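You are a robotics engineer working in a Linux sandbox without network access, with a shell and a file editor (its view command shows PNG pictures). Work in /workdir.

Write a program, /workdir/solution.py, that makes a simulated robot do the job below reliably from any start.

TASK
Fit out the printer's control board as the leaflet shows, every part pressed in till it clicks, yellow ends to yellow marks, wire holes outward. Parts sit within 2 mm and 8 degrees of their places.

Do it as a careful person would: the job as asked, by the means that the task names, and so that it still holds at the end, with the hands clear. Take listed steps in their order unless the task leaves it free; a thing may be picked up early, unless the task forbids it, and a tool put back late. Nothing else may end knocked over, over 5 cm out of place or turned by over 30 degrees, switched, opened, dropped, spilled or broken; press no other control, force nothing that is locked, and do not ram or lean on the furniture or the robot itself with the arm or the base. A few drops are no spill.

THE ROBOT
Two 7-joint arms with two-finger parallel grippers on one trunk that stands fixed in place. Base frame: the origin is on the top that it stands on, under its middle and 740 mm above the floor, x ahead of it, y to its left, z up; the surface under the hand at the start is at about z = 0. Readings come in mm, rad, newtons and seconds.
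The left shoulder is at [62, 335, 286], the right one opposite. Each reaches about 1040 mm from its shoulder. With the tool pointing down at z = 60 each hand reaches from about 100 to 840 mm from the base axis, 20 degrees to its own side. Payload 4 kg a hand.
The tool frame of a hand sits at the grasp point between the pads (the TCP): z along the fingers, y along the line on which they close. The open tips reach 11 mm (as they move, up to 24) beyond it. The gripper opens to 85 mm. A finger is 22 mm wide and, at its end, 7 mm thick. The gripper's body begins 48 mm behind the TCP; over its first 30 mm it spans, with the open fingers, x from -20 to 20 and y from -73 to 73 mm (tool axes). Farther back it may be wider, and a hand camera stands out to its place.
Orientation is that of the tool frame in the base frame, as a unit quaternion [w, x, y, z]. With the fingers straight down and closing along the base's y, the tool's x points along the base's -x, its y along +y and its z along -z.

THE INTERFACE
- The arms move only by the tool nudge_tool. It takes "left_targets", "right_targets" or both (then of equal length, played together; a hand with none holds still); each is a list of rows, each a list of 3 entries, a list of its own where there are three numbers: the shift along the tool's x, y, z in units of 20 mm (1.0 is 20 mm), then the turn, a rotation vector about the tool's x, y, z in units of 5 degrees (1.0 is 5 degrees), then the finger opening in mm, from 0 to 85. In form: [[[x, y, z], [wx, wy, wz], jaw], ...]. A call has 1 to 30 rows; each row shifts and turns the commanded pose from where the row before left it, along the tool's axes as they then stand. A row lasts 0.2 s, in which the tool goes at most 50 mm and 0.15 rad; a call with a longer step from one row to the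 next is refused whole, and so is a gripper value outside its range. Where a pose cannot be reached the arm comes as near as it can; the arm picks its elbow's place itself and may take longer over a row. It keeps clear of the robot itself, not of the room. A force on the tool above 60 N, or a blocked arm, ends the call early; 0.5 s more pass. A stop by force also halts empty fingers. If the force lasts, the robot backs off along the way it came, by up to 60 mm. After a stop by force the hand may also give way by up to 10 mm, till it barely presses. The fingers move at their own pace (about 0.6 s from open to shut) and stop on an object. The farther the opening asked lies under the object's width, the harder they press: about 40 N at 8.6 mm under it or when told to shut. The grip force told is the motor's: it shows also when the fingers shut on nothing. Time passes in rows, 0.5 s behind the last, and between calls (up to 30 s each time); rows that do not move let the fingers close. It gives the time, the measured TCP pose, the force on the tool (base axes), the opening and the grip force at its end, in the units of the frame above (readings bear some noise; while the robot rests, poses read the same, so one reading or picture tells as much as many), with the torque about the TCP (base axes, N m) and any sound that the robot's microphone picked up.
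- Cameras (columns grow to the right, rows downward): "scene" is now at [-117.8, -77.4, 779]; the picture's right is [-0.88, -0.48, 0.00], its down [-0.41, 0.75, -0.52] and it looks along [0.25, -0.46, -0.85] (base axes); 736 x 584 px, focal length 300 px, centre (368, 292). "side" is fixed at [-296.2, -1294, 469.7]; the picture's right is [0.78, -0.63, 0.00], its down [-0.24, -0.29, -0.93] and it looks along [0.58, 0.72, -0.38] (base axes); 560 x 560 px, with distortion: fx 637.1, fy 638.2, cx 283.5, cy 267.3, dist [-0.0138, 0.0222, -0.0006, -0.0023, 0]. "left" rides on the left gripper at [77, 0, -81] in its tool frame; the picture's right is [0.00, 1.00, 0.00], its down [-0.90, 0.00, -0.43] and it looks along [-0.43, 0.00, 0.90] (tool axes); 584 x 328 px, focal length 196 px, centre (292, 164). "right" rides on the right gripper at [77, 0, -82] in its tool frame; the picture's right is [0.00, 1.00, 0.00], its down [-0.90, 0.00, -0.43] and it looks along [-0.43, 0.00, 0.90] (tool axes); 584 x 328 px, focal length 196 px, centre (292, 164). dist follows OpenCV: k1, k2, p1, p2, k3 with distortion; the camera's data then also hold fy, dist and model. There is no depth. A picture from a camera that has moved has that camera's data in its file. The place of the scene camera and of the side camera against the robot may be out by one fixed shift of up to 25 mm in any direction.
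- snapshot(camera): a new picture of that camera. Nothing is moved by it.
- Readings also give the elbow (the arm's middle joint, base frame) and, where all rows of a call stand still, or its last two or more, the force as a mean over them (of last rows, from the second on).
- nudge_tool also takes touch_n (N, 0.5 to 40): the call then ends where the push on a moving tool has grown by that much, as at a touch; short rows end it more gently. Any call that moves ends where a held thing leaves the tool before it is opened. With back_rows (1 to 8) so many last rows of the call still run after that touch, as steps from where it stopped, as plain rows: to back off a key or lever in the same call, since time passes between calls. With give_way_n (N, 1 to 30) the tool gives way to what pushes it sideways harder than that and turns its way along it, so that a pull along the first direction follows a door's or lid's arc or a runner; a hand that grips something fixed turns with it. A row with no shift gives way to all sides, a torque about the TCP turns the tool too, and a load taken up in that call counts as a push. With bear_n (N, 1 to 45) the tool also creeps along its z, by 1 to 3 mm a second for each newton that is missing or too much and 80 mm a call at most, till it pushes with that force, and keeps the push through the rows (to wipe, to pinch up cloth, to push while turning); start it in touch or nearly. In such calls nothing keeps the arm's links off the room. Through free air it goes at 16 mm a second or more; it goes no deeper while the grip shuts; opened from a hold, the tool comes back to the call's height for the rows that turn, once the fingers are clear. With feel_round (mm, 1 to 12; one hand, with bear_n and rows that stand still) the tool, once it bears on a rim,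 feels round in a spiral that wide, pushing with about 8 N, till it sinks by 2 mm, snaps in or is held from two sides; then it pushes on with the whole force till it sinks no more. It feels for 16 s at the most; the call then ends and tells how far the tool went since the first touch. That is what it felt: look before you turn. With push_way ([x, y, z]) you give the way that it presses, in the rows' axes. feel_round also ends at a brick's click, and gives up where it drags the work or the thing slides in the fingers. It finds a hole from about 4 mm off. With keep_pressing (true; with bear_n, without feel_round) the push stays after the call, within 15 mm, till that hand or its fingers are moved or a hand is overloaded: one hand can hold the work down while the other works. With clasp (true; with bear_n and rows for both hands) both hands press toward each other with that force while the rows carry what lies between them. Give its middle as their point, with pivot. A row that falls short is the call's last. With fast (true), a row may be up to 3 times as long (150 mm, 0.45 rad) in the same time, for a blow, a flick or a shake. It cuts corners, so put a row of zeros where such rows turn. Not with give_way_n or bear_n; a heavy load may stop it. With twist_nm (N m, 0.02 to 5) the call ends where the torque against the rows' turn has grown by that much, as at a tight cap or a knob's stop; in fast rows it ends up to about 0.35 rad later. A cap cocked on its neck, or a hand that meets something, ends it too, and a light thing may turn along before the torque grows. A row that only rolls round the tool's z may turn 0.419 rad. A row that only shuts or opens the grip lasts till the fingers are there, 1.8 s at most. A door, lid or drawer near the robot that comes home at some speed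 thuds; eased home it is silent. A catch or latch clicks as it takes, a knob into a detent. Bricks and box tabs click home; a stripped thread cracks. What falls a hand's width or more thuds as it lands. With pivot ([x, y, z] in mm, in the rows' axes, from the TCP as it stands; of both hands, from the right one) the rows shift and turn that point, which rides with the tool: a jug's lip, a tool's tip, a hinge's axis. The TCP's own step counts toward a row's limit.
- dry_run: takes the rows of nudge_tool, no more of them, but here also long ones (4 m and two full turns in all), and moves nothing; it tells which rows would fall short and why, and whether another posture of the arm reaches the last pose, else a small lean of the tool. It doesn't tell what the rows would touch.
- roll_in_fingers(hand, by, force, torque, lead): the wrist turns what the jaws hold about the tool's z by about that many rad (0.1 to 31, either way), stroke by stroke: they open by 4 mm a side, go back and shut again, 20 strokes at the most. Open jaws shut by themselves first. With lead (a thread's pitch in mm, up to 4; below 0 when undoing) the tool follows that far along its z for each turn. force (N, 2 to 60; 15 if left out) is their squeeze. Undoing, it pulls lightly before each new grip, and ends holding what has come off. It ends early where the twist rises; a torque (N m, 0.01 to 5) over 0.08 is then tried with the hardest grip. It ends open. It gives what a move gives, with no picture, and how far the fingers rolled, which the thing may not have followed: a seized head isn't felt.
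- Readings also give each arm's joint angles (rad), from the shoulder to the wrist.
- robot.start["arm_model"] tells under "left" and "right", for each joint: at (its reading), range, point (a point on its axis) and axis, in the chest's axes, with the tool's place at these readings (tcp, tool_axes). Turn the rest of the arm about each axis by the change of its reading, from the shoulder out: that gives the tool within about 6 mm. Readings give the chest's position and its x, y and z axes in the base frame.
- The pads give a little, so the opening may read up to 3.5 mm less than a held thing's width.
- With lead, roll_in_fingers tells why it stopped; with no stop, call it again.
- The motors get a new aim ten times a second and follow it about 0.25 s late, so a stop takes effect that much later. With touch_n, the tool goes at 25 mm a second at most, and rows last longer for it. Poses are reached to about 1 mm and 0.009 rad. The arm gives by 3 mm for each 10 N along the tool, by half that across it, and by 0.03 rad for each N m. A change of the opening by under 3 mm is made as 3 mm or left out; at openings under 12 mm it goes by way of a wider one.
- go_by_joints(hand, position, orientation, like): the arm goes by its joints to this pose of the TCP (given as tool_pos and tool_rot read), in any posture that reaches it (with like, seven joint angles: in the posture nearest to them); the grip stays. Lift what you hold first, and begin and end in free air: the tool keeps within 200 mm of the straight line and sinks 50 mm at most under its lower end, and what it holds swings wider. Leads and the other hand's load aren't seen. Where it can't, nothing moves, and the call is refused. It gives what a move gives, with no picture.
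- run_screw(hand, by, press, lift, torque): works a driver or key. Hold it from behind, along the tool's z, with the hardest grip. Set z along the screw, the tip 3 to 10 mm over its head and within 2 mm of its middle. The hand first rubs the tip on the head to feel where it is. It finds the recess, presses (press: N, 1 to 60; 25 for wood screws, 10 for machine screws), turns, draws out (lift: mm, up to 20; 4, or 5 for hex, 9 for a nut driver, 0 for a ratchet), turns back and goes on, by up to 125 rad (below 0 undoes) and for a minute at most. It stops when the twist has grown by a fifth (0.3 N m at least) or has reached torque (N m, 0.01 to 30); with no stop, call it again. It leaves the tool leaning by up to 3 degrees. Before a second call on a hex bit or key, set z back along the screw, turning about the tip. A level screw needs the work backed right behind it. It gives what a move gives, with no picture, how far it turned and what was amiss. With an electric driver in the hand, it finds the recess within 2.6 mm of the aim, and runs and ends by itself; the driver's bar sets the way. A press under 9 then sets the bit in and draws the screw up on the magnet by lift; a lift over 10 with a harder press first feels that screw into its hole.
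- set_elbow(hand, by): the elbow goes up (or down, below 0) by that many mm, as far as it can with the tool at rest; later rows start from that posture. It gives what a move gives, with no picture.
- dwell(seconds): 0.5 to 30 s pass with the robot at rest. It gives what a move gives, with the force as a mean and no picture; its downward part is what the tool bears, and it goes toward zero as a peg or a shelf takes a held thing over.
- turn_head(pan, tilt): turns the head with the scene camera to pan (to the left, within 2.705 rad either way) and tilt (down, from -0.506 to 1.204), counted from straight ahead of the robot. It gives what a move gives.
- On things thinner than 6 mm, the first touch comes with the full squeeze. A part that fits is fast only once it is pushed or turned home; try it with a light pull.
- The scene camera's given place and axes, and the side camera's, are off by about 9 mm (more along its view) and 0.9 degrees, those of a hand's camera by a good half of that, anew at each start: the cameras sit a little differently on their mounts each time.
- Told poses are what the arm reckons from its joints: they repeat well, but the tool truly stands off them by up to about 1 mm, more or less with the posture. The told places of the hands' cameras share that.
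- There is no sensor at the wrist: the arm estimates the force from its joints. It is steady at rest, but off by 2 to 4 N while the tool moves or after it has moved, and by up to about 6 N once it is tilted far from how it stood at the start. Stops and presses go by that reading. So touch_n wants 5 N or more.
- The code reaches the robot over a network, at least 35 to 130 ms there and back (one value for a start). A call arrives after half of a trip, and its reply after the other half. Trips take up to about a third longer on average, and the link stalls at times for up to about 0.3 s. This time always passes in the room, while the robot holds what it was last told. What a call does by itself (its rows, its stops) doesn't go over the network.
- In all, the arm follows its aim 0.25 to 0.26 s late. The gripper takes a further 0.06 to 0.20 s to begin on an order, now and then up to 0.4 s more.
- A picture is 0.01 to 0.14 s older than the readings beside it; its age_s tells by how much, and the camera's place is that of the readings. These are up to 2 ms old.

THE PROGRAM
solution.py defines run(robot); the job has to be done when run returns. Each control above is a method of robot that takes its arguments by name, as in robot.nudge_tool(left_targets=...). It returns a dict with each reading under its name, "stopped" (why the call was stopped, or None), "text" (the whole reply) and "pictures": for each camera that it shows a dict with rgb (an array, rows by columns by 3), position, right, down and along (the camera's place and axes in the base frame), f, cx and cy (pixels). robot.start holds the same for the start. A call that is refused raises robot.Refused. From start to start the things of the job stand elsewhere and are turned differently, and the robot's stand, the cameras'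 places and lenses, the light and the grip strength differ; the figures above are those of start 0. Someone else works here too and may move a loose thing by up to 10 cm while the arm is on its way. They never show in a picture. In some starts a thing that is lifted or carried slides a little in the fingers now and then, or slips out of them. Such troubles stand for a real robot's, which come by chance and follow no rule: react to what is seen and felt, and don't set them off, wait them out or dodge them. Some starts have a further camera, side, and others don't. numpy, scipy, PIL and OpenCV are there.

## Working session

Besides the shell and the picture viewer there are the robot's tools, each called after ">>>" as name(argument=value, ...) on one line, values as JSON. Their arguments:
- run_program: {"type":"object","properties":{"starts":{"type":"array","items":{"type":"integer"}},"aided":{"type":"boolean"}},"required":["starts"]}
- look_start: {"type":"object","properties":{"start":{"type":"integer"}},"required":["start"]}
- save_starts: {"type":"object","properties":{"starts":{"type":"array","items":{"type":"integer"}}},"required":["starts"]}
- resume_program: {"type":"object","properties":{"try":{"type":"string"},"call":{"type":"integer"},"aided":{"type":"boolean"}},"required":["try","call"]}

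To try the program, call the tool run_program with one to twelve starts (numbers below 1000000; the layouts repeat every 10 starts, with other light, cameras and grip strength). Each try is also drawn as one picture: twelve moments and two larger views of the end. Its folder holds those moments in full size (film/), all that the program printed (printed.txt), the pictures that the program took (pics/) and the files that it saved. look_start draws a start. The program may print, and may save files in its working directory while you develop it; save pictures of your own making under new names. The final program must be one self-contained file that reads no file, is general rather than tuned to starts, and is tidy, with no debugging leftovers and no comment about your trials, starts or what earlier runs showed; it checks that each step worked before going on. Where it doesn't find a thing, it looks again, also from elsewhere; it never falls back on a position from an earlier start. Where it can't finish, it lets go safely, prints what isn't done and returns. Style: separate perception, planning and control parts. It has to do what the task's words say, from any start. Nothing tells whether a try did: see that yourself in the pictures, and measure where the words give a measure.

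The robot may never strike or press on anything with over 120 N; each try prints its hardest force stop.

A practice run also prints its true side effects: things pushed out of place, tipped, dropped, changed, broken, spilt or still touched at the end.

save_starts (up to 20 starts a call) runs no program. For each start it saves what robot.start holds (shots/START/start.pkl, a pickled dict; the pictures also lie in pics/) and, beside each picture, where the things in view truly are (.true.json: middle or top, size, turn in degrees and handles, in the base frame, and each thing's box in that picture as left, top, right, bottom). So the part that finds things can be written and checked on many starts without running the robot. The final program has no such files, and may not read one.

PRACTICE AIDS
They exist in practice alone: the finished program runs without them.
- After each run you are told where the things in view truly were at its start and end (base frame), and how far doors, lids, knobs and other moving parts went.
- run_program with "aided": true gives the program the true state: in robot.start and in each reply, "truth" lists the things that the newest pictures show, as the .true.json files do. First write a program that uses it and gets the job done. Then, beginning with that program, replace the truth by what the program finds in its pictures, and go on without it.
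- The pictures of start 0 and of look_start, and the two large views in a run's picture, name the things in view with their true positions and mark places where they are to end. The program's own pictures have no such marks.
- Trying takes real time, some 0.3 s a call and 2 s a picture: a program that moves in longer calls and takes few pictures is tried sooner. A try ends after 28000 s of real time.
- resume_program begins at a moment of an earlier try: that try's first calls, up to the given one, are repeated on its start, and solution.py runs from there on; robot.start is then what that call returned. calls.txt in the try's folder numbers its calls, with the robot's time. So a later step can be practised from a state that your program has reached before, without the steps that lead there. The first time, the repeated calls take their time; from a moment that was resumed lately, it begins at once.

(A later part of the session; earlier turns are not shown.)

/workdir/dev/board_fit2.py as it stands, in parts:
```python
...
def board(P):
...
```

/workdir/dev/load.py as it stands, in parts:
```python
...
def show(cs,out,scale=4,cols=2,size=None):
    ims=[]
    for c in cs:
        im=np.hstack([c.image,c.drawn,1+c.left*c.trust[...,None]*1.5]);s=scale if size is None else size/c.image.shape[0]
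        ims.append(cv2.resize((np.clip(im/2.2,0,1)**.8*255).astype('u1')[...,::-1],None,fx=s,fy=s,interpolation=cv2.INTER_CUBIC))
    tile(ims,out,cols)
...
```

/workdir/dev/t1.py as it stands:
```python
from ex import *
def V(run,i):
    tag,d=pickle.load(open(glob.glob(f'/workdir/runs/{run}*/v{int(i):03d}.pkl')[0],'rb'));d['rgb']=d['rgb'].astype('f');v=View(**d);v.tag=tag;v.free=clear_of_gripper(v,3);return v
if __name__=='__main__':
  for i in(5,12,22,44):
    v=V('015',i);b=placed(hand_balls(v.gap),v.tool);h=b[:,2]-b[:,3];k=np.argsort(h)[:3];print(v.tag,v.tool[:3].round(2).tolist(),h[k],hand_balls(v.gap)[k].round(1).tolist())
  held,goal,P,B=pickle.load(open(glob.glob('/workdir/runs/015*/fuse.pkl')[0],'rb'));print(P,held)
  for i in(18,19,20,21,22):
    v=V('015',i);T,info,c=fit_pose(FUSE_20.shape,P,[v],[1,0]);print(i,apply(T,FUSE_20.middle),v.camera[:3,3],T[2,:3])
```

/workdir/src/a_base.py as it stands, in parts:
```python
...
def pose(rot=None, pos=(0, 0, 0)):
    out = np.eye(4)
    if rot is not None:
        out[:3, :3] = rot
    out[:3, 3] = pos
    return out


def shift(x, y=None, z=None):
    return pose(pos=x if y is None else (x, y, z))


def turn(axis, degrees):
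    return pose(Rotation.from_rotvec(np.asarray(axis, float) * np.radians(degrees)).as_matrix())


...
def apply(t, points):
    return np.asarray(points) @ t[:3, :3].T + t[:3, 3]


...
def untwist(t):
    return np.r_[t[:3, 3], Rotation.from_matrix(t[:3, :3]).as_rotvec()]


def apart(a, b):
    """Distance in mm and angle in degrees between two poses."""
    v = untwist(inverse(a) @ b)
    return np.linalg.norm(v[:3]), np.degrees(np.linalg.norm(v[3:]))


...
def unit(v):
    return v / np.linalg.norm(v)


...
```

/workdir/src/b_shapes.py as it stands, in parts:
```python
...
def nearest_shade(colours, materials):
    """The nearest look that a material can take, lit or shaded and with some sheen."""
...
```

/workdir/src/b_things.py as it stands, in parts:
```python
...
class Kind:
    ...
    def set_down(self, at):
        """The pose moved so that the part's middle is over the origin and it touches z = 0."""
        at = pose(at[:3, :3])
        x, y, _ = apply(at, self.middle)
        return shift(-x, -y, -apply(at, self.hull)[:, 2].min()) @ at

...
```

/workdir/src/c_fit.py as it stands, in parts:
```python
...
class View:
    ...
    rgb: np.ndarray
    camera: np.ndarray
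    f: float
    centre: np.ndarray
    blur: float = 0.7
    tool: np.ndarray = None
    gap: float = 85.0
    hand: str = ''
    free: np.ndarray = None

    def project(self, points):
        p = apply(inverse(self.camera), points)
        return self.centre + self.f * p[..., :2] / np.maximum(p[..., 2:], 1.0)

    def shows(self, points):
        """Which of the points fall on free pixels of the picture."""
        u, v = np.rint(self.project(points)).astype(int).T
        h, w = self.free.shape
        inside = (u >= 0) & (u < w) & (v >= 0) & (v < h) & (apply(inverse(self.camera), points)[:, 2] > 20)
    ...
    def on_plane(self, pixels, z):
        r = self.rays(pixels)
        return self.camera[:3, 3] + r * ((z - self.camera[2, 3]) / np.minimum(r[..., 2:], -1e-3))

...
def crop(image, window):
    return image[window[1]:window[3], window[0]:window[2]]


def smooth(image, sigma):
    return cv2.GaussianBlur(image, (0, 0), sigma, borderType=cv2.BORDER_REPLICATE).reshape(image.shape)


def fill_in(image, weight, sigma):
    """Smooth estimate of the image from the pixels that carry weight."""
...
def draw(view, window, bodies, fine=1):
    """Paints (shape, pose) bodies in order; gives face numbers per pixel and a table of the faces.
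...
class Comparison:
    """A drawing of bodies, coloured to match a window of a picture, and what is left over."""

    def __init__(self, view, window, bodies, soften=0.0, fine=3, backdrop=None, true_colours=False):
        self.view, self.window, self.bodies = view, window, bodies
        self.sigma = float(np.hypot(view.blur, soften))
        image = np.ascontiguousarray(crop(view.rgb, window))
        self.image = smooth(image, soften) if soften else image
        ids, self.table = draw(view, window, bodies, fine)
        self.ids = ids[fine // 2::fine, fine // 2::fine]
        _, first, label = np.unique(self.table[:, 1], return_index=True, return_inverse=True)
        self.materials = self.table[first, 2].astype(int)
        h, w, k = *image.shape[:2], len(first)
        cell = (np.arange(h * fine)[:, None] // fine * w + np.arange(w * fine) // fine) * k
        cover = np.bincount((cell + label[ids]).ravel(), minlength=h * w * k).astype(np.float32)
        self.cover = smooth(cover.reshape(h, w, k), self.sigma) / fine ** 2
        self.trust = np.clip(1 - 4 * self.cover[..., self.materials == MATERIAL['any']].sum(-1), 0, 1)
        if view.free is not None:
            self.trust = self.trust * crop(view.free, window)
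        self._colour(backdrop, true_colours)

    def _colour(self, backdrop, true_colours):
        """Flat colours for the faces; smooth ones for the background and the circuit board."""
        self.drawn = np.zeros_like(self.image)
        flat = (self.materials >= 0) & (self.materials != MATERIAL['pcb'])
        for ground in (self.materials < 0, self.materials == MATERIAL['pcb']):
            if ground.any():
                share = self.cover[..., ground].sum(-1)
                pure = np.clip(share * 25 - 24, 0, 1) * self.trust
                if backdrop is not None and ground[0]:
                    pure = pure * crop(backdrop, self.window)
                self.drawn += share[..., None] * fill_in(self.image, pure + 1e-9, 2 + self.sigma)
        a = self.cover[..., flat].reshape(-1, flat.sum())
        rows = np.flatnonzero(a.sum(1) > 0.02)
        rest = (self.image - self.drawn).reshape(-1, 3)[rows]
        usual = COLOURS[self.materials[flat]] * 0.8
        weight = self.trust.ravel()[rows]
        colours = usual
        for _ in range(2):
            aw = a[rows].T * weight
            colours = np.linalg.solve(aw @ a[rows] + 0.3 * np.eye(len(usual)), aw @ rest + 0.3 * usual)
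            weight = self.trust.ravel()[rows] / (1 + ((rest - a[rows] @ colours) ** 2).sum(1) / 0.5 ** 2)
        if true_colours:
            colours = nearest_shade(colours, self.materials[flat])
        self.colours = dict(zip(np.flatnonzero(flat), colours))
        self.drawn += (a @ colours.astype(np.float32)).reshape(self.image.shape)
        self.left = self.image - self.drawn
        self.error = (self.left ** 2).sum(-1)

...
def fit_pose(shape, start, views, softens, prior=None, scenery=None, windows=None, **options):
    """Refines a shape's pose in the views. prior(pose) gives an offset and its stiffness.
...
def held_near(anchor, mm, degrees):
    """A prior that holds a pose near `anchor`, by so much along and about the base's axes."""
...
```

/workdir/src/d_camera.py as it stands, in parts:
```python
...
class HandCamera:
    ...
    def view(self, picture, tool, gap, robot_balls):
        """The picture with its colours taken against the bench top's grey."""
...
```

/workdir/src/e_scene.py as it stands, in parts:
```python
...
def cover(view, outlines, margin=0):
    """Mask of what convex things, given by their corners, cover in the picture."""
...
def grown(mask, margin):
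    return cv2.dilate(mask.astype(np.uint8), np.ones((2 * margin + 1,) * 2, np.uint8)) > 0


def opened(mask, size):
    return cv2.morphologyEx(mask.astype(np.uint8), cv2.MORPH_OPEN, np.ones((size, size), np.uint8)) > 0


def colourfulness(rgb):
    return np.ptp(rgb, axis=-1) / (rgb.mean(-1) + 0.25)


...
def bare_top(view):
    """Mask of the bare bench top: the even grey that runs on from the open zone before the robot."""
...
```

View /workdir/pics/m.png

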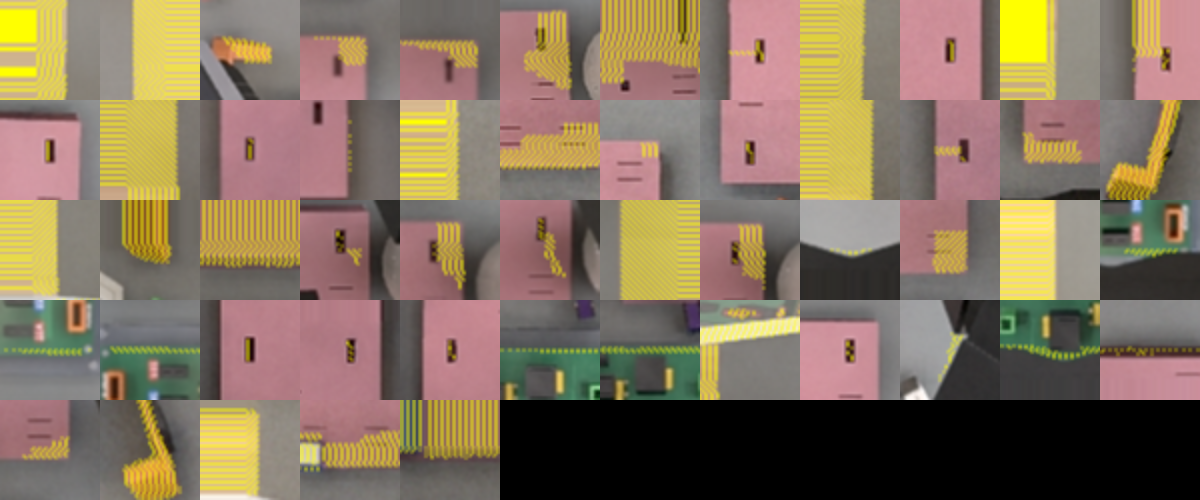

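```bash
cd /workdir; python3 - <<'EOF'
p='/workdir/src/e_scene.py';s=open(p).read()
s=s.replace("""    return cv2.morphologyEx(mask.astype(np.uint8), cv2.MORPH_OPEN, np.ones((size, size), np.uint8)) > 0
""","""    return ndimage.binary_opening(mask, np.ones((size, size), bool))
""")
open(p,'w').write(s)
EOF
cd dev; python3 t5.py
```

```text
0 miss [] false 10
1 miss [] false 1
2 miss [] false 4
3 miss [] false 5
4 miss [] false 7
5 miss [('narrow terminal block', [-16.0, -365.0, 6.0])] false 4
6 miss [] false 6
7 miss [('stepper driver', [326.0, -113.0, 11.0])] false 5
8 miss [] false 5
9 miss [('stepper driver', [395.0, -118.0, 11.0])] false 3
blade fuse0                  28 [0.91 0.   0.   0.   0.   0.   0.08] [105. 354. 427.] 7.0
blade fuse2                  23 [0.   0.   0.98 0.   0.   0.   0.02] [136. 372. 440.] 5.7
blade fuse4                  25 [0.   0.   0.   0.   0.93 0.   0.07] [ 49. 316. 404.] 4.7
extruder driverFalse         21 [0.02 0.37 0.61 0.   0.   0.   0.  ] [ 91. 305. 389.] 7.4
fan bridgeFalse              28 [0.01 0.99 0.   0.   0.   0.   0.  ] [ 179. 3660. 6295.] 23.8
narrow terminal blockFalse   40 [0. 0. 0. 1. 0. 0. 0.] [ 51. 340. 448.] 2.4
plug-in relayFalse           19 [0. 0. 0. 0. 0. 0. 1.] [166. 316. 772.] 7.3
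radio moduleFalse            29 [0.   0.05 0.17 0.   0.4  0.01 0.37] [ 55. 400. 612.] 5.8
stepper driverFalse          43 [0.   0.17 0.05 0.   0.67 0.07 0.03] [137. 286. 560.] 4.9
stepper driverTrue           35 [0.   0.   0.   0.   0.13 0.84 0.03] [ 48. 180. 296.] 4.2
wide terminal blockFalse     49 [0. 1. 0. 0. 0. 0. 0.] [ 84. 707. 852.] 2.8
50
```

View /workdir/pics/m.png

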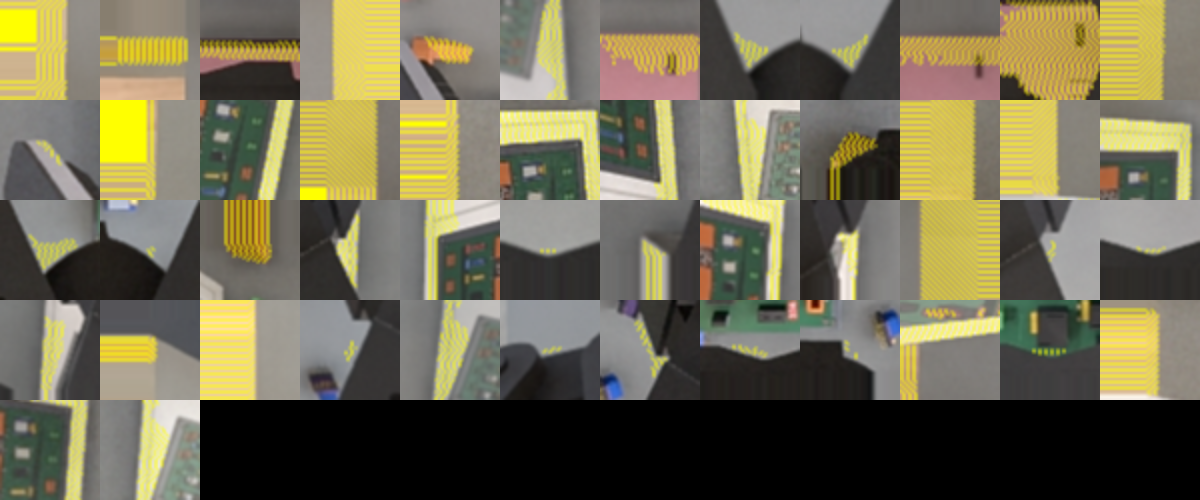

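```bash
cd /workdir; df -h /workdir | tail -1; cat > src/e_things.py <<'EOF'


# ======================================================================================
# Perception: the parts
# ======================================================================================

HUE_LIMITS = (12, 36, 70, 175, 246, 325)
RED, ORANGE, YELLOW, GREEN, BLUE, PURPLE, WHITE = range(7)
USUAL_HUES = {
    STEPPER: [(0, 15, 8, 0, 62, 12, 3), (0, 6, 3, 0, 13, 75, 3)],
    EXTRUDER: [(1, 36, 56, 0, 0, 6, 1), (0, 12, 10, 0, 2, 73, 3)],
    FUSE_20: [(0, 3, 92, 0, 0, 0, 5)], FUSE_15: [(0, 0, 0, 0, 90, 0, 10)], FUSE_10: [(88, 2, 0, 0, 0, 0, 10)],
    RELAY: [(0, 1, 1, 0, 1, 0, 97)], RADIO: [(0, 5, 15, 0, 42, 1, 37), (0, 10, 10, 0, 70, 1, 9)],
    NARROW: [(0, 0, 0, 97, 0, 0, 3)], WIDE: [(2, 96, 0, 0, 0, 0, 2)], BRIDGE: [(2, 97, 0, 0, 0, 0, 1)],
}
LONGEST_SMALL_PART = 75.0


@dataclass
class Blob:
    """A coloured patch in a view: its pixels, the box round it on the bench and its share of each hue."""
    view: View
    pixels: np.ndarray
    pose: np.ndarray
    size: np.ndarray
    hues: np.ndarray
    whole: bool

    def likeness(self, kind):
        """From 0 to 1."""
        if (kind is BRIDGE) != (self.size[1] > LONGEST_SMALL_PART) and (self.whole or kind is not BRIDGE):
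            return 0.0
        return max(np.sqrt(self.hues * usual / 100).sum() for usual in USUAL_HUES[kind])


def hue_classes(view, bare):
    """For each pixel its hue; -1 for grey and for the holders' pink."""
    soft = smooth(view.rgb, 0.6)
    angle = cv2.cvtColor(soft, cv2.COLOR_RGB2HSV)[..., 0]
    hue = np.digitize(angle, HUE_LIMITS) % 6
    hue[(angle > 312) & (angle < 354) & (soft[..., 0] < 2.5 * soft[..., 1])] = -1
    top = fill_in(soft, bare + np.float32(1e-4), 10).mean(-1)
    white = soft.min(-1) > 1.3 * np.maximum(top, 0.75)
    return np.where(colourfulness(soft) > 0.27, hue, np.where(white, WHITE, -1))


def find_blobs(view, bare, board, holders, hidden):
    """Patches of the size of a part that lie amid the bare top, the holders and the board."""
    hue = hue_classes(view, bare)
    on_holder = cover(view, [apply(at, HOLDER.outline) for at in holders], 3)
    on_board = cover(view, apply(board, BOARD.corners), 2)
    hue[on_holder & (hue == RED) & (view.rgb[..., 0] < np.maximum(2.5 * view.rgb[..., 1], 0.7))] = -1
    hue[grown(on_board, 3) & (hue == GREEN) & (view.rgb[..., 1] < 1.0)] = -1
    usable = (view.free > 0) & ~on_board & ~hidden
    coloured = opened((hue >= 0) & usable, 2)
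    fans = grown(opened(hue == ORANGE, 4), int(17 * view.f / view.camera[2, 3])) & (view.rgb.max(-1) < 0.5) & usable
    ground = bare | on_holder | on_board | cover(view, apply(board, PLATE.corners))
    cut = grown(np.pad(view.free[1:-1, 1:-1], 1) == 0, 1)
    count, labels, stats, _ = cv2.connectedComponentsWithStats(grown(coloured | fans, 1).astype(np.uint8))
    blobs = []
    for label in range(1, count):
        x, y, w, h, _ = stats[label]
        window = np.array([max(x - 12, 0), max(y - 12, 0), x + w + 12, y + h + 12])
        patch = crop(labels, window) == label
        pixels = np.argwhere(patch & crop(coloured, window))[:, ::-1] + window[:2]
        ring = grown(patch, 10) & ~grown(patch, 4) & (crop(view.free, window) > 0)
        if len(pixels) < 12 or crop(ground, window)[ring].sum() <= 0.45 * ring.sum():
            continue
        (x, y), size, angle = cv2.minAreaRect(view.on_plane(pixels, 9)[:, :2].astype(np.float32))
        hues = np.bincount(hue[pixels[:, 1], pixels[:, 0]], minlength=7) / len(pixels)
        if min(size) > 3.5 and 9 < max(size) < (260 if hues[ORANGE] > 0.7 else LONGEST_SMALL_PART):
            blobs.append(Blob(view, pixels, shift(x, y, 9) @ turn(EZ, angle + 90 * (size[0] > size[1])), np.sort(size), hues,
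                              not cut[pixels[:, 1], pixels[:, 0]].any()))
    return blobs


def crossing(blobs):
    """Where the lines of sight to the blobs meet, kept near the bench top."""
    matrix, vector = np.diag([1e-4, 1e-4, 0.03]), np.diag([1e-4, 1e-4, 0.03]) @ blobs[0].pose[:3, 3]
    for blob in blobs:
        eye = blob.view.camera[:3, 3]
        way = unit(blob.pose[:3, 3] - eye)
        across = (np.eye(3) - np.outer(way, way)) * (1 if blob.whole else 0.05)
        matrix, vector = matrix + across, vector + across @ eye
    return np.linalg.solve(matrix, vector)


class Patch:
    """A window of a view round a part, with how much better each material suits a pixel than the ground."""

    def __init__(self, view, outline):
        self.view, self.window = view, view.window(outline, 5)
        image, free = crop(view.rgb, self.window), crop(view.free, self.window)
        ground = fill_in(image, crop(view.ground, self.window) * free + np.float32(1e-6), 3)

        def misfit(expected):
            return np.log1p(((image - expected) ** 2).sum(-1) / 0.3 ** 2) * free
        self.empty = misfit(ground)
        gains = np.array([self.empty - misfit(nearest_shade(image, m)) - 0.1 for m in MATERIAL.values()], np.float32)
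        gains[MATERIAL['any']] = gains[1:].max(0) / 2
        self.gains = np.pad(gains, ((0, 0), (1, 1), (1, 1)))

    def scores(self, shape, at, offsets):
        """How well the shape suits the window at a pose, moved by each of the offsets."""
        ids, table = draw(self.view, self.window, [(shape, at)])
        rows, columns = np.nonzero(ids)
        du, dv = np.rint(self.view.project(at[:3, 3] + offsets) - self.view.project(at[:3, 3])).astype(int).T[..., None]
        h, w = self.gains.shape[1:]
        return self.gains[table[ids[rows, columns], 2].astype(int), (rows + dv + 1).clip(0, h - 1), (columns + du + 1).clip(0, w - 1)].sum(1)


@dataclass
class Reading:
    """A part's kind and pose as read from views, the share of the picture's misfit that it explains, and its cost."""
    kind: Kind
    pose: np.ndarray
    explained: float
    cost: float


def with_ground(view, centre, radius):
    """The view with a mask of the pixels that may show what a part lies on."""
    soft = smooth(view.rgb, 0.6)
    pink = (soft[..., 0] > soft[..., 2]) & (soft[..., 2] > soft[..., 1]) & (soft[..., 0] < 2.5 * soft[..., 1])
    usual = np.median(crop(soft, view.window(centre + 1.6 * radius * (2 * CORNER_BITS - 1), 3)).mean(-1))
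    odd = ((colourfulness(soft) > 0.27) & ~pink) | (soft.min(-1) > 1.35 * max(usual, 0.75))
    margin = int(3 * view.f / np.linalg.norm(view.camera[:3, 3] - centre) + view.blur)
    return replace(view, ground=np.float32(~grown(opened(odd, 2), margin)))


def same_pose(kind, a, b, mm=5, degrees=25):
    gaps = [apart(a @ shift(kind.middle), b @ turn(EZ, half) @ shift(kind.middle)) for half in (0, 180)[:1 + kind.reversible]]
    return any(gap[0] < mm and gap[1] < degrees for gap in gaps)


def about_middle(kind, at, mm, degrees):
    """A prior like held_near that counts the shift at the part's middle."""
    to_middle = shift(kind.middle)
    inner, carry = held_near(at @ to_middle, mm, degrees), np.eye(6)
    carry[:3, 3:] = np.cross(kind.middle, np.eye(3))

    def prior(now):
        offset, stiffness = inner(now @ to_middle)
        return np.linalg.solve(carry, offset), carry.T @ stiffness @ carry
    return prior


def read_part(kind, at, patches, softens, prior):
    views, windows = [p.view for p in patches], [p.window for p in patches]
    at, _, seen = fit_pose(kind.shape, at, views, softens, prior, windows=windows, true_colours=True)
    cost = sum(c.cost() + (p.empty * (1 - c.trust)).sum() * 0.3 for c, p in zip(seen, patches))
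    near = [c.cover[..., c.materials >= 0].sum(-1) > 0.02 for c in seen]
    left = sum((np.log1p(c.error / 0.3 ** 2) * c.trust)[mask].sum() for c, mask in zip(seen, near))
    before = sum((p.empty * c.trust)[mask].sum() for c, p, mask in zip(seen, patches, near))
    return Reading(kind, at, 1 - left / (before + 5), cost)


def resting(kind, at, levels):
    """The pose laid flat on one of the levels, if it nearly rests there."""
    rest = max(kind.rests, key=lambda r: r[2, :3] @ at[2, :3])
    if rest[2, :3] @ at[2, :3] < np.cos(np.radians(9)):
        return None
    flat = pose(Rotation.align_vectors([EZ], [at[:3, :3] @ rest[2, :3]])[0].as_matrix() @ at[:3, :3])
    middle, flat = apply(at, kind.middle), kind.set_down(flat)
    height = middle[2] - apply(flat, kind.middle)[2]
    level = min(levels, key=lambda z: abs(z - height))
    return shift(middle[0], middle[1], level) @ flat if abs(level - height) < 3.5 else None


def guesses(kind, centre, blob, leaning):
    """Poses in which a part may lie at a place."""
    yaws = range(0, 360, 15)
    if kind is BRIDGE:
        across = np.degrees(untwist(blob.pose)[5])
        return [shift(*centre[:2], 0) @ turn(EZ, across + off - np.degrees(np.arctan2(-rest[0, 1], rest[1, 1]))) @ rest
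                for rest in kind.rests if abs(rest[2, 1]) < 0.2 for off in (-12, -6, 0, 6, 12, 168, 174, 180, 186, 192)]
    poses = [turn(EZ, yaw) @ rest for rest in kind.rests for yaw in yaws[:12 if kind.reversible and abs(rest[2, 2]) > 0.9 else 24]]
    if leaning:
        poses += [kind.set_down(pose(rot)) for rot in Rotation.random(700, random_state=1).as_matrix()]
    return [shift(*centre[:2], leaning * max(0, centre[2] - apply(at, kind.middle)[2])) @ at for at in poses]


def recognise(blobs, kinds, levels, leaning):
    """Readings of the part that the blobs show from several sides, the best first."""
    centre, widest = crossing(blobs), max(blobs, key=lambda blob: (blob.whole, -blob.size[1]))
    half = np.r_[widest.size / 2 + 22, 26] if kinds == [BRIDGE] else np.array([1, 1, 0.8]) * max(19, widest.size[1] / 2 + 4)
    reach = 18 if kinds == [BRIDGE] else 4.5 + max(0, widest.size[1] - 30) / 2
    outline = apply(shift(centre) @ pose(widest.pose[:3, :3]), half * (2 * CORNER_BITS - 1))
    patches = [Patch(with_ground(blob.view, centre, half[1]), outline) for blob in blobs]
    steps = np.linspace(-reach, reach, 7 if reach < 7 else 11)
    offsets = np.array([(x, y, 0) for x in steps for y in steps])
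    rough = []
    for kind in kinds:
        for at in guesses(kind, centre, widest, leaning):
            scores = sum(patch.scores(kind.shape, at, offsets) for patch in patches[:3])
            rough.append((scores.max(), kind, shift(offsets[scores.argmax()]) @ at))
    readings, tried = [], []
    for _, kind, at in sorted(rough, key=lambda guess: -guess[0]):
        if not any(kind is other and same_pose(kind, at, start, 8, 24) for other, start in tried):
            tried.append((kind, at))
            readings.append(read_part(kind, at, patches, [1.8, 0.9], about_middle(kind, at, (6, 6, 4), 12)))
            if len(tried) == 7 + 5 * leaning:
                break
    best = min(readings, key=lambda reading: reading.cost)
    turned = [best.pose @ shift(best.kind.middle) @ turn(EZ, a) @ shift(-best.kind.middle) for a in (180, 90, 270)]
    for at in turned[best.kind.reversible:3 if best.kind in (NARROW, RADIO, RELAY) else 1]:
        readings.append(read_part(best.kind, at, patches, [1.5, 0.9], about_middle(best.kind, at, 3, 6)))
    final = []
    for reading in sorted(readings, key=lambda r: r.cost):
        if len(final) < 3 and not any(r.kind is reading.kind and same_pose(r.kind, r.pose, reading.pose) for r in final):
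            final.append(polish(reading, patches, levels, leaning))
    return sorted(final, key=lambda reading: reading.cost)


def polish(reading, patches, levels, leaning):
    """The reading fitted finely: flat on a level if that suits the pictures about as well."""
    kind = reading.kind
    free = read_part(kind, reading.pose, patches, [0.5, 0], about_middle(kind, reading.pose, 4, 8))
    flat = resting(kind, free.pose, levels)
    if flat is not None:
        flat = read_part(kind, flat, patches, [0.5, 0], about_middle(kind, flat, (4, 4, 0.3), (0.2, 0.2, 8)))
        if not leaning or flat.cost < 1.12 * free.cost:
            return flat
    return replace(free, cost=free.cost * (1.03 if leaning else 1.2))


def confirm(kind, at, view):
    """The reading of a part from one near view, close to where it was found before."""
    centre = apply(at, kind.middle)
    patch = Patch(with_ground(view, centre, kind.shape.radius), apply(at, kind.shape.outline + 3 * (2 * CORNER_BITS - 1)))
    return read_part(kind, at, [patch], [1.5, 0.6, 0], about_middle(kind, at, (1, 1, 0.3), (0.2, 0.2, 1.5)))
EOF
python3 - <<'EOF'
p='/workdir/src/c_fit.py';s=open(p).read()
s=s.replace("    free: np.ndarray = None\n","    free: np.ndarray = None\n    ground: np.ndarray = None\n")
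s=s.replace("fine=3, backdrop=None, true_colours","fine=3, true_colours").replace("self._colour(backdrop, true_colours)","self._colour(true_colours)").replace("def _colour(self, backdrop, true_colours)","def _colour(self, true_colours)")
s=s.replace("""                if backdrop is not None and ground[0]:
                    pure = pure * crop(backdrop, self.window)""","""                if self.view.ground is not None and ground[0]:
                    pure = pure * crop(self.view.ground, self.window)""")
open(p,'w').write(s)
EOF
cd dev; cat > t6.py <<'EOF'
from t1 import *
B=shift(245.3,-480.2,25.6);H=[shift(220,-720,0),shift(220,-240,0)];cs=[]
for ids,xy in(((1,2,3),(333,-113)),((18,19,20),(181,-902)),((29,30,31),(45,-510)),((40,41,42),(383,-822)),((47,48,49),(322,-820))):
    bl=[];t=time.time()
    for i in ids:
        v=V('015',i);b=find_blobs(v,bare_top(v),B,H,v.free<0);bl.append(min(b,key=lambda b:np.linalg.norm(b.pose[:2,3]-xy)))
    t1=time.time();like={k:np.mean([b.likeness(k) for b in bl]) for k in KINDS};m=max(like.values());kinds=[k for k in KINDS if like[k]>m-.25]
    R=recognise(bl,kinds,[0],False)
    print([b.size.round() for b in bl],[(k.name,round(like[k],2)) for k in kinds],round(t1-t,2),round(time.time()-t1,1))
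    for r in R: print('   ',r.kind.name,apply(r.pose,r.kind.middle),r.pose[2,:3],round(r.explained,2),round(r.cost))
    r=R[0];cs+=[Comparison(b.view,b.view.window(apply(r.pose,r.kind.shape.outline),6),[(r.kind.shape,r.pose)],true_colours=True) for b in bl[:2]]
show(cs[:6],'m.png',cols=2,size=150)
for i in (4,): 
    v=V('015',i);R=confirm(EXTRUDER,shift(333.87,-113.41,0)@EXTRUDER.rests[0],v);print(R.explained)
EOF
python3 t6.py
```

```text
/dev/vda        252G  2.1G   80G   3% /
[array([23., 23.]), array([18., 25.]), array([20., 26.])] [('extruder driver', np.float64(0.96)), ('20 A fuse', np.float64(0.86))] 0.43 2.3
    extruder driver [ 333.88 -113.3     6.56] [-0.    0.98 -0.18] 0.68 2854
    extruder driver [ 333.04 -113.35    6.44] [-0.01 -0.98 -0.17] 0.57 3860
    extruder driver [ 332.51 -113.39    7.65] [-0.99  0.   -0.13] 0.54 4328
[array([14., 21.]), array([14., 20.]), array([16., 20.])] [('extruder driver', np.float64(0.75)), ('20 A fuse', np.float64(0.96))] 0.4 1.8
    20 A fuse [ 181.11 -901.72    2.39] [-0.    1.    0.05] 0.72 2631
    20 A fuse [ 181.07 -895.17    2.11] [-0.    1.    0.05] 0.66 3209
    20 A fuse [ 184.38 -899.6     1.6 ] [-0.28  0.9   0.33] 0.33 6232
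[array([24., 27.]), array([25., 27.]), array([25., 27.])] [('stepper driver', np.float64(0.84)), ('15 A fuse', np.float64(0.81)), ('radio module', np.float64(0.9))] 0.38 2.4
    radio module [  45.85 -509.64    2.52] [-0.27 -0.14  0.95] 0.77 3518
    radio module [  44.38 -511.65    3.8 ] [0.63 0.07 0.77] 0.71 5317
    radio module [  43.1  -511.2     8.83] [ 0.46 -0.12  0.88] 0.63 5581
[array([ 46., 203.]), array([ 39., 203.]), array([ 40., 203.])] [('fan bridge', np.float64(0.99))] 0.4 6.4
    fan bridge [ 383.44 -822.64   15.04] [ 1.   -0.   -0.01] 0.75 32601
    fan bridge [ 391.99 -823.43   15.16] [ 1.   -0.    0.02] 0.34 45300
    fan bridge [ 384.17 -822.66   11.73] [-0.24  0.   -0.97] 0.0 60163
[array([ 48., 202.]), array([ 54., 206.]), array([ 38., 191.])] [('fan bridge', np.float64(0.99))] 0.41 6.7
    fan bridge [ 327.91 -820.93   15.36] [1.   0.   0.01] 0.74 20985
    fan bridge [ 323.92 -820.73   20.19] [-0.02  0.01  1.  ] -0.11 37705
    fan bridge [ 328.09 -820.62   14.11] [ 0.44  0.01 -0.9 ] -0.03 47242
-90.49274
```

View /workdir/pics/m.png

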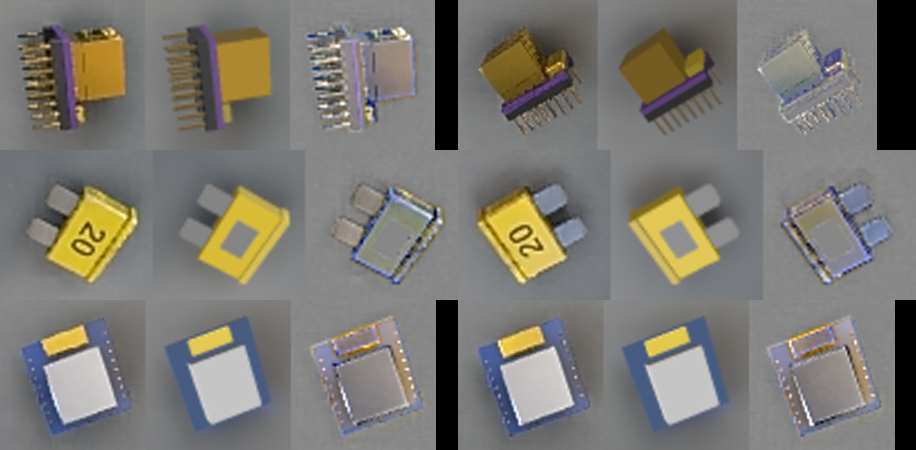

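```bash
cd /workdir && ls -la src dev && wc -l src/* && cat src/a_base.py src/b_shapes.py
```

```text
dev:
total 179800
drwxr-xr-x 3 agent agent      4096 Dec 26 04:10 .
drwxr-xr-x 8 agent agent      4096 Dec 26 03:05 ..
drwxr-xr-x 2 agent agent      4096 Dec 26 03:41 __pycache__
-rw-r--r-- 1 agent agent      1903 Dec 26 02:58 ba0.py
-rw-r--r-- 1 agent agent      3733 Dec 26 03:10 board.pkl
-rw-r--r-- 1 agent agent      1635 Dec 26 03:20 board2.log
-rw-r--r-- 1 agent agent      3888 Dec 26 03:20 board2.pkl
-rw-r--r-- 1 agent agent      3844 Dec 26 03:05 board_fit.py
-rw-r--r-- 1 agent agent      2329 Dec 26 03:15 board_fit2.py
-rw-r--r-- 1 agent agent       256 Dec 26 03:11 corr0r.npy
-rw-r--r-- 1 agent agent       997 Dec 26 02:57 crops.py
-rw-r--r-- 1 agent agent      1354 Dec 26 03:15 dimfit.py
-rw-r--r-- 1 agent agent     10068 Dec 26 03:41 ex.py
-rw-r--r-- 1 agent agent       428 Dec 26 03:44 exp_insert.py
-rw-r--r-- 1 agent agent       684 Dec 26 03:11 he0.py
-rw-r--r-- 1 agent agent      1938 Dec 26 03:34 load.py
-rw-r--r-- 1 agent agent      5172 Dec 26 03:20 parts0.py
-rw-r--r-- 1 agent agent      1418 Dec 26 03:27 parts1.py
-rw-r--r-- 1 agent agent       916 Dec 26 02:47 sheet.py
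-rw-r--r-- 1 agent agent 183925924 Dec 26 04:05 sur.pkl
-rw-r--r-- 1 agent agent       678 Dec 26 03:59 t1.py
-rw-r--r-- 1 agent agent       323 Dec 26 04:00 t2.py
-rw-r--r-- 1 agent agent       701 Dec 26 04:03 t3.py
-rw-r--r-- 1 agent agent      2103 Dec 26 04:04 t4.py
-rw-r--r-- 1 agent agent      1443 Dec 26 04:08 t5.py
-rw-r--r-- 1 agent agent      1105 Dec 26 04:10 t6.py
-rw-r--r-- 1 agent agent       664 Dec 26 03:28 t_grasp.py
-rw-r--r-- 1 agent agent      1165 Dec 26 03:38 t_mask.py
-rw-r--r-- 1 agent agent      2597 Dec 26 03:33 t_moves.py
-rw-r--r-- 1 agent agent       498 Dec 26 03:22 t_off.py
-rw-r--r-- 1 agent agent       723 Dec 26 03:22 t_plan.py
-rw-r--r-- 1 agent agent     28111 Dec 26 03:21 truth.pkl
-rw-r--r-- 1 agent agent       772 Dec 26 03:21 truth.py
-rw-r--r-- 1 agent agent       537 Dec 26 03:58 vi.py
-rw-r--r-- 1 agent agent       431 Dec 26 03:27 vs.py
-rw-r--r-- 1 agent agent       184 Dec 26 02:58 x0.npy
-rw-r--r-- 1 agent agent      6379 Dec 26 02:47 xlib.py

src:
total 124
drwxr-xr-x 2 agent agent  4096 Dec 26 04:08 .
drwxr-xr-x 8 agent agent  4096 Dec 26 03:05 ..
-rw-r--r-- 1 agent agent  2472 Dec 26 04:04 a_base.py
-rw-r--r-- 1 agent agent  5077 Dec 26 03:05 b_shapes.py
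-rw-r--r-- 1 agent agent  8855 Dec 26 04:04 b_things.py
-rw-r--r-- 1 agent agent 10725 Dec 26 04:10 c_fit.py
-rw-r--r-- 1 agent agent  3611 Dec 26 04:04 d_camera.py
-rw-r--r-- 1 agent agent  9158 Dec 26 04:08 e_scene.py
-rw-r--r-- 1 agent agent 12305 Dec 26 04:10 e_things.py
-rw-r--r-- 1 agent agent 16983 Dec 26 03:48 f_plan.py
-rw-r--r-- 1 agent agent  5570 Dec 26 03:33 g_grasp.py
-rw-r--r-- 1 agent agent 10646 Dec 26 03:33 g_moves.py
-rw-r--r-- 1 agent agent  4631 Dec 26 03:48 h_control.py
   83 src/a_base.py
  114 src/b_shapes.py
  189 src/b_things.py
  211 src/c_fit.py
   74 src/d_camera.py
  188 src/e_scene.py
  231 src/e_things.py
  328 src/f_plan.py
  124 src/g_grasp.py
  220 src/g_moves.py
  110 src/h_control.py
 1872 total
"""Fits out the printer's control board: drivers, fuses, relay, radio, terminal blocks, fan bridge.

Parts of the program, in order: geometry, shapes of the things, perception, planning, control.
Lengths are in mm. A pose is a 4x4 matrix; a part's own z points up when it sits on the board.
"""
import functools
import itertools
from dataclasses import dataclass, field, replace

import cv2
import numpy as np
from scipy import ndimage
from scipy.optimize import least_squares
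from scipy.spatial import ConvexHull
from scipy.spatial.transform import Rotation
from scipy.stats import theilslopes

# ======================================================================================
# Geometry
# ======================================================================================

EX, EY, EZ = np.eye(3)


def pose(rot=None, pos=(0, 0, 0)):
    out = np.eye(4)
    if rot is not None:
        out[:3, :3] = rot
    out[:3, 3] = pos
    return out


def shift(x, y=None, z=None):
    return pose(pos=x if y is None else (x, y, z))


def turn(axis, degrees):
    return pose(Rotation.from_rotvec(np.asarray(axis, float) * np.radians(degrees)).as_matrix())


def inverse(t):
    return pose(t[:3, :3].T, -t[:3, :3].T @ t[:3, 3])


def apply(t, points):
    return np.asarray(points) @ t[:3, :3].T + t[:3, 3]


def twist(v):
    """The pose of a small motion: a shift, then a rotation vector."""
    return pose(Rotation.from_rotvec(v[3:]).as_matrix(), v[:3])


def untwist(t):
    return np.r_[t[:3, 3], Rotation.from_matrix(t[:3, :3]).as_rotvec()]


def apart(a, b):
    """Distance in mm and angle in degrees between two poses."""
    v = untwist(inverse(a) @ b)
    return np.linalg.norm(v[:3]), np.degrees(np.linalg.norm(v[3:]))


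def blend(a, b, share):
    rot = Rotation.from_matrix(a[:3, :3].T @ b[:3, :3]).as_rotvec()
    return pose(a[:3, :3] @ Rotation.from_rotvec(rot * share).as_matrix(),
                a[:3, 3] + share * (b[:3, 3] - a[:3, 3]))


def straight(a, b, step=45.0):
    """Poses along the straight way from a to b, `step` mm or its like in turn apart."""
    mm, degrees = apart(a, b)
    count = int(max(mm, degrees * 5.6) / step) + 1
    return [blend(a, b, (i + 1) / count) for i in range(count)]


def unit(v):
    return v / np.linalg.norm(v)


def tool_pointing(azimuth, lean):
    """Tool with its camera on the side `azimuth`; lean > 0 tips the wrist toward the camera."""
    return turn(EZ, azimuth) @ turn(EY, lean) @ turn(EX, 180)


# ======================================================================================
# Shapes of the things
# ======================================================================================

# Colour against the bench top's grey, least and most brightness, most white sheen.
PALETTE = {
    'any': ((1.0, 1.0, 1.0), 0.0, 3.0, 0.0),
    'pcb': ((0.42, 0.85, 0.55), 0.4, 1.4, 0.4),
    'black': ((0.5, 0.5, 0.5), 0.1, 1.5, 0.0),
    'hole': ((0.2, 0.2, 0.2), 0.1, 2.5, 0.0),
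    'metal': ((1.4, 1.4, 1.4), 0.4, 1.8, 0.0),
    'white': ((1.8, 1.75, 1.65), 0.5, 1.3, 0.0),
    'yellow': ((1.8, 1.5, 0.3), 0.5, 1.3, 0.5),
    'gold': ((1.5, 1.1, 0.3), 0.3, 1.4, 0.3),
    'red': ((1.6, 0.3, 0.25), 0.5, 1.4, 0.6),
    'blue': ((0.35, 0.65, 1.5), 0.5, 1.4, 0.6),
    'navy': ((0.25, 0.5, 1.0), 0.25, 1.6, 0.3),
    'purple': ((0.65, 0.35, 0.95), 0.35, 1.4, 0.3),
    'orange': ((1.9, 1.0, 0.45), 0.4, 1.3, 0.4),
    'green': ((0.8, 1.55, 0.8), 0.35, 1.3, 0.4),
    'pink': ((1.6, 1.0, 1.15), 0.35, 1.3, 0.2),
    'pins': ((1.1, 0.9, 0.55), 0.25, 1.8, 0.4),
}
MATERIAL = {name: i for i, name in enumerate(PALETTE)}
COLOURS = np.array([v[0] for v in PALETTE.values()], np.float32)
SHADES = np.array([v[1:] for v in PALETTE.values()], np.float32)
CORNER_BITS = np.array(list(itertools.product((0, 1), repeat=3)))
FACE_CORNERS = np.array([[0, 1, 3, 2], [4, 5, 7, 6], [0, 1, 5, 4], [2, 3, 7, 6], [0, 2, 6, 4], [1, 3, 7, 5]])


def nearest_shade(colours, materials):
    """The nearest look that a material can take, lit or shaded and with some sheen."""
    base, (least, most, sheen) = COLOURS[materials], np.moveaxis(SHADES[materials], -1, 0)
    tint = base - base.mean(-1, keepdims=True)
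    scale = np.clip((colours * tint).sum(-1) / ((tint ** 2).sum(-1) + 1e-6), least, most)
    white = np.clip(colours.mean(-1) - scale * base.mean(-1), 0, sheen)[..., None]
    scale = np.clip(((colours - white) * base).sum(-1) / (base ** 2).sum(-1), least, most)
    return scale[..., None] * base + white


@dataclass
class Box:
    """Middle in x and y, size in x and y, bottom and top. A box with a `face` is a print on it."""
    material: str
    x: float
    y: float
    dx: float
    dy: float
    z0: float
    z1: float
    bevel: float = 0.0
    taper: tuple = (0.0, 0.0, 0.0)
    face: int = None
    group: str = ''

    def hull(self, low, high):
        """Corner points of the box with its bevels and its pointed lower end."""
        if not self.bevel and not any(self.taper):
            return None
        points = []
        for bits in CORNER_BITS:
            corner, inward = np.where(bits, high, low), 1 - 2 * bits
            cuts = (1 - np.eye(3)) * self.bevel
            if any(self.taper) and not bits[2]:
                cuts = np.array([[*self.taper[:2], 0], [self.bevel, 0, self.taper[2]], [0, self.bevel, self.taper[2]]])
            points.extend(corner + inward * cuts)
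        return np.array(points)


def mark(material, x, y, dx, dy, z, group=''):
    return Box(material, x, y, dx, dy, z, z + 0.01, face=5, group=group)


class Shape:
    """A rigid thing made of boxes that can be painted back to front."""

    def __init__(self, boxes):
        self.boxes = boxes
        self.low = np.array([(b.x - b.dx / 2, b.y - b.dy / 2, b.z0) for b in boxes])
        self.high = np.array([(b.x + b.dx / 2, b.y + b.dy / 2, b.z1) for b in boxes])
        self.corners = np.where(CORNER_BITS, self.high[:, None], self.low[:, None])
        self.outline = np.where(CORNER_BITS, self.high.max(0), self.low.min(0))
        self.radius = np.linalg.norm(self.outline[-1] - self.outline[0]) / 2
        self.hulls = [b.hull(low, high) for b, low, high in zip(boxes, self.low, self.high)]
        self.has_face = np.array([[b.face in (None, face) for face in range(6)] for b in boxes])
        self.material = [MATERIAL[b.material] for b in boxes]
        names = [b.material + b.group for b in boxes]
        self.group = [names.index(name) for name in names]
        self.tree = self._split(np.arange(len(boxes)))

    def _split(self, members):
        if len(members) == 1:
            return int(members[0])
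        best = None
        for axis in range(3):
            order = members[np.argsort(self.low[members, axis] + self.high[members, axis])]
            below = np.maximum.accumulate(self.high[order, axis])[:-1]
            above = np.minimum.accumulate(self.low[order, axis][::-1])[::-1][1:]
            score = np.minimum(above - below + 1e-6, 0) - 1e-9 * np.abs(np.arange(len(below)) - len(below) / 2)
            i = int(score.argmax())
            if best is None or score[i] > best[0]:
                best = (score[i], axis, (above[i] + below[i]) / 2, order[:i + 1], order[i + 1:])
        return best[1], best[2], self._split(best[3]), self._split(best[4])

    def back_to_front(self, eye):
        stack = [self.tree]
        while stack:
            node = stack.pop()
            if isinstance(node, int):
                yield node
            else:
                stack.extend(node[2:] if eye[node[0]] < node[1] else node[:1:-1])
```

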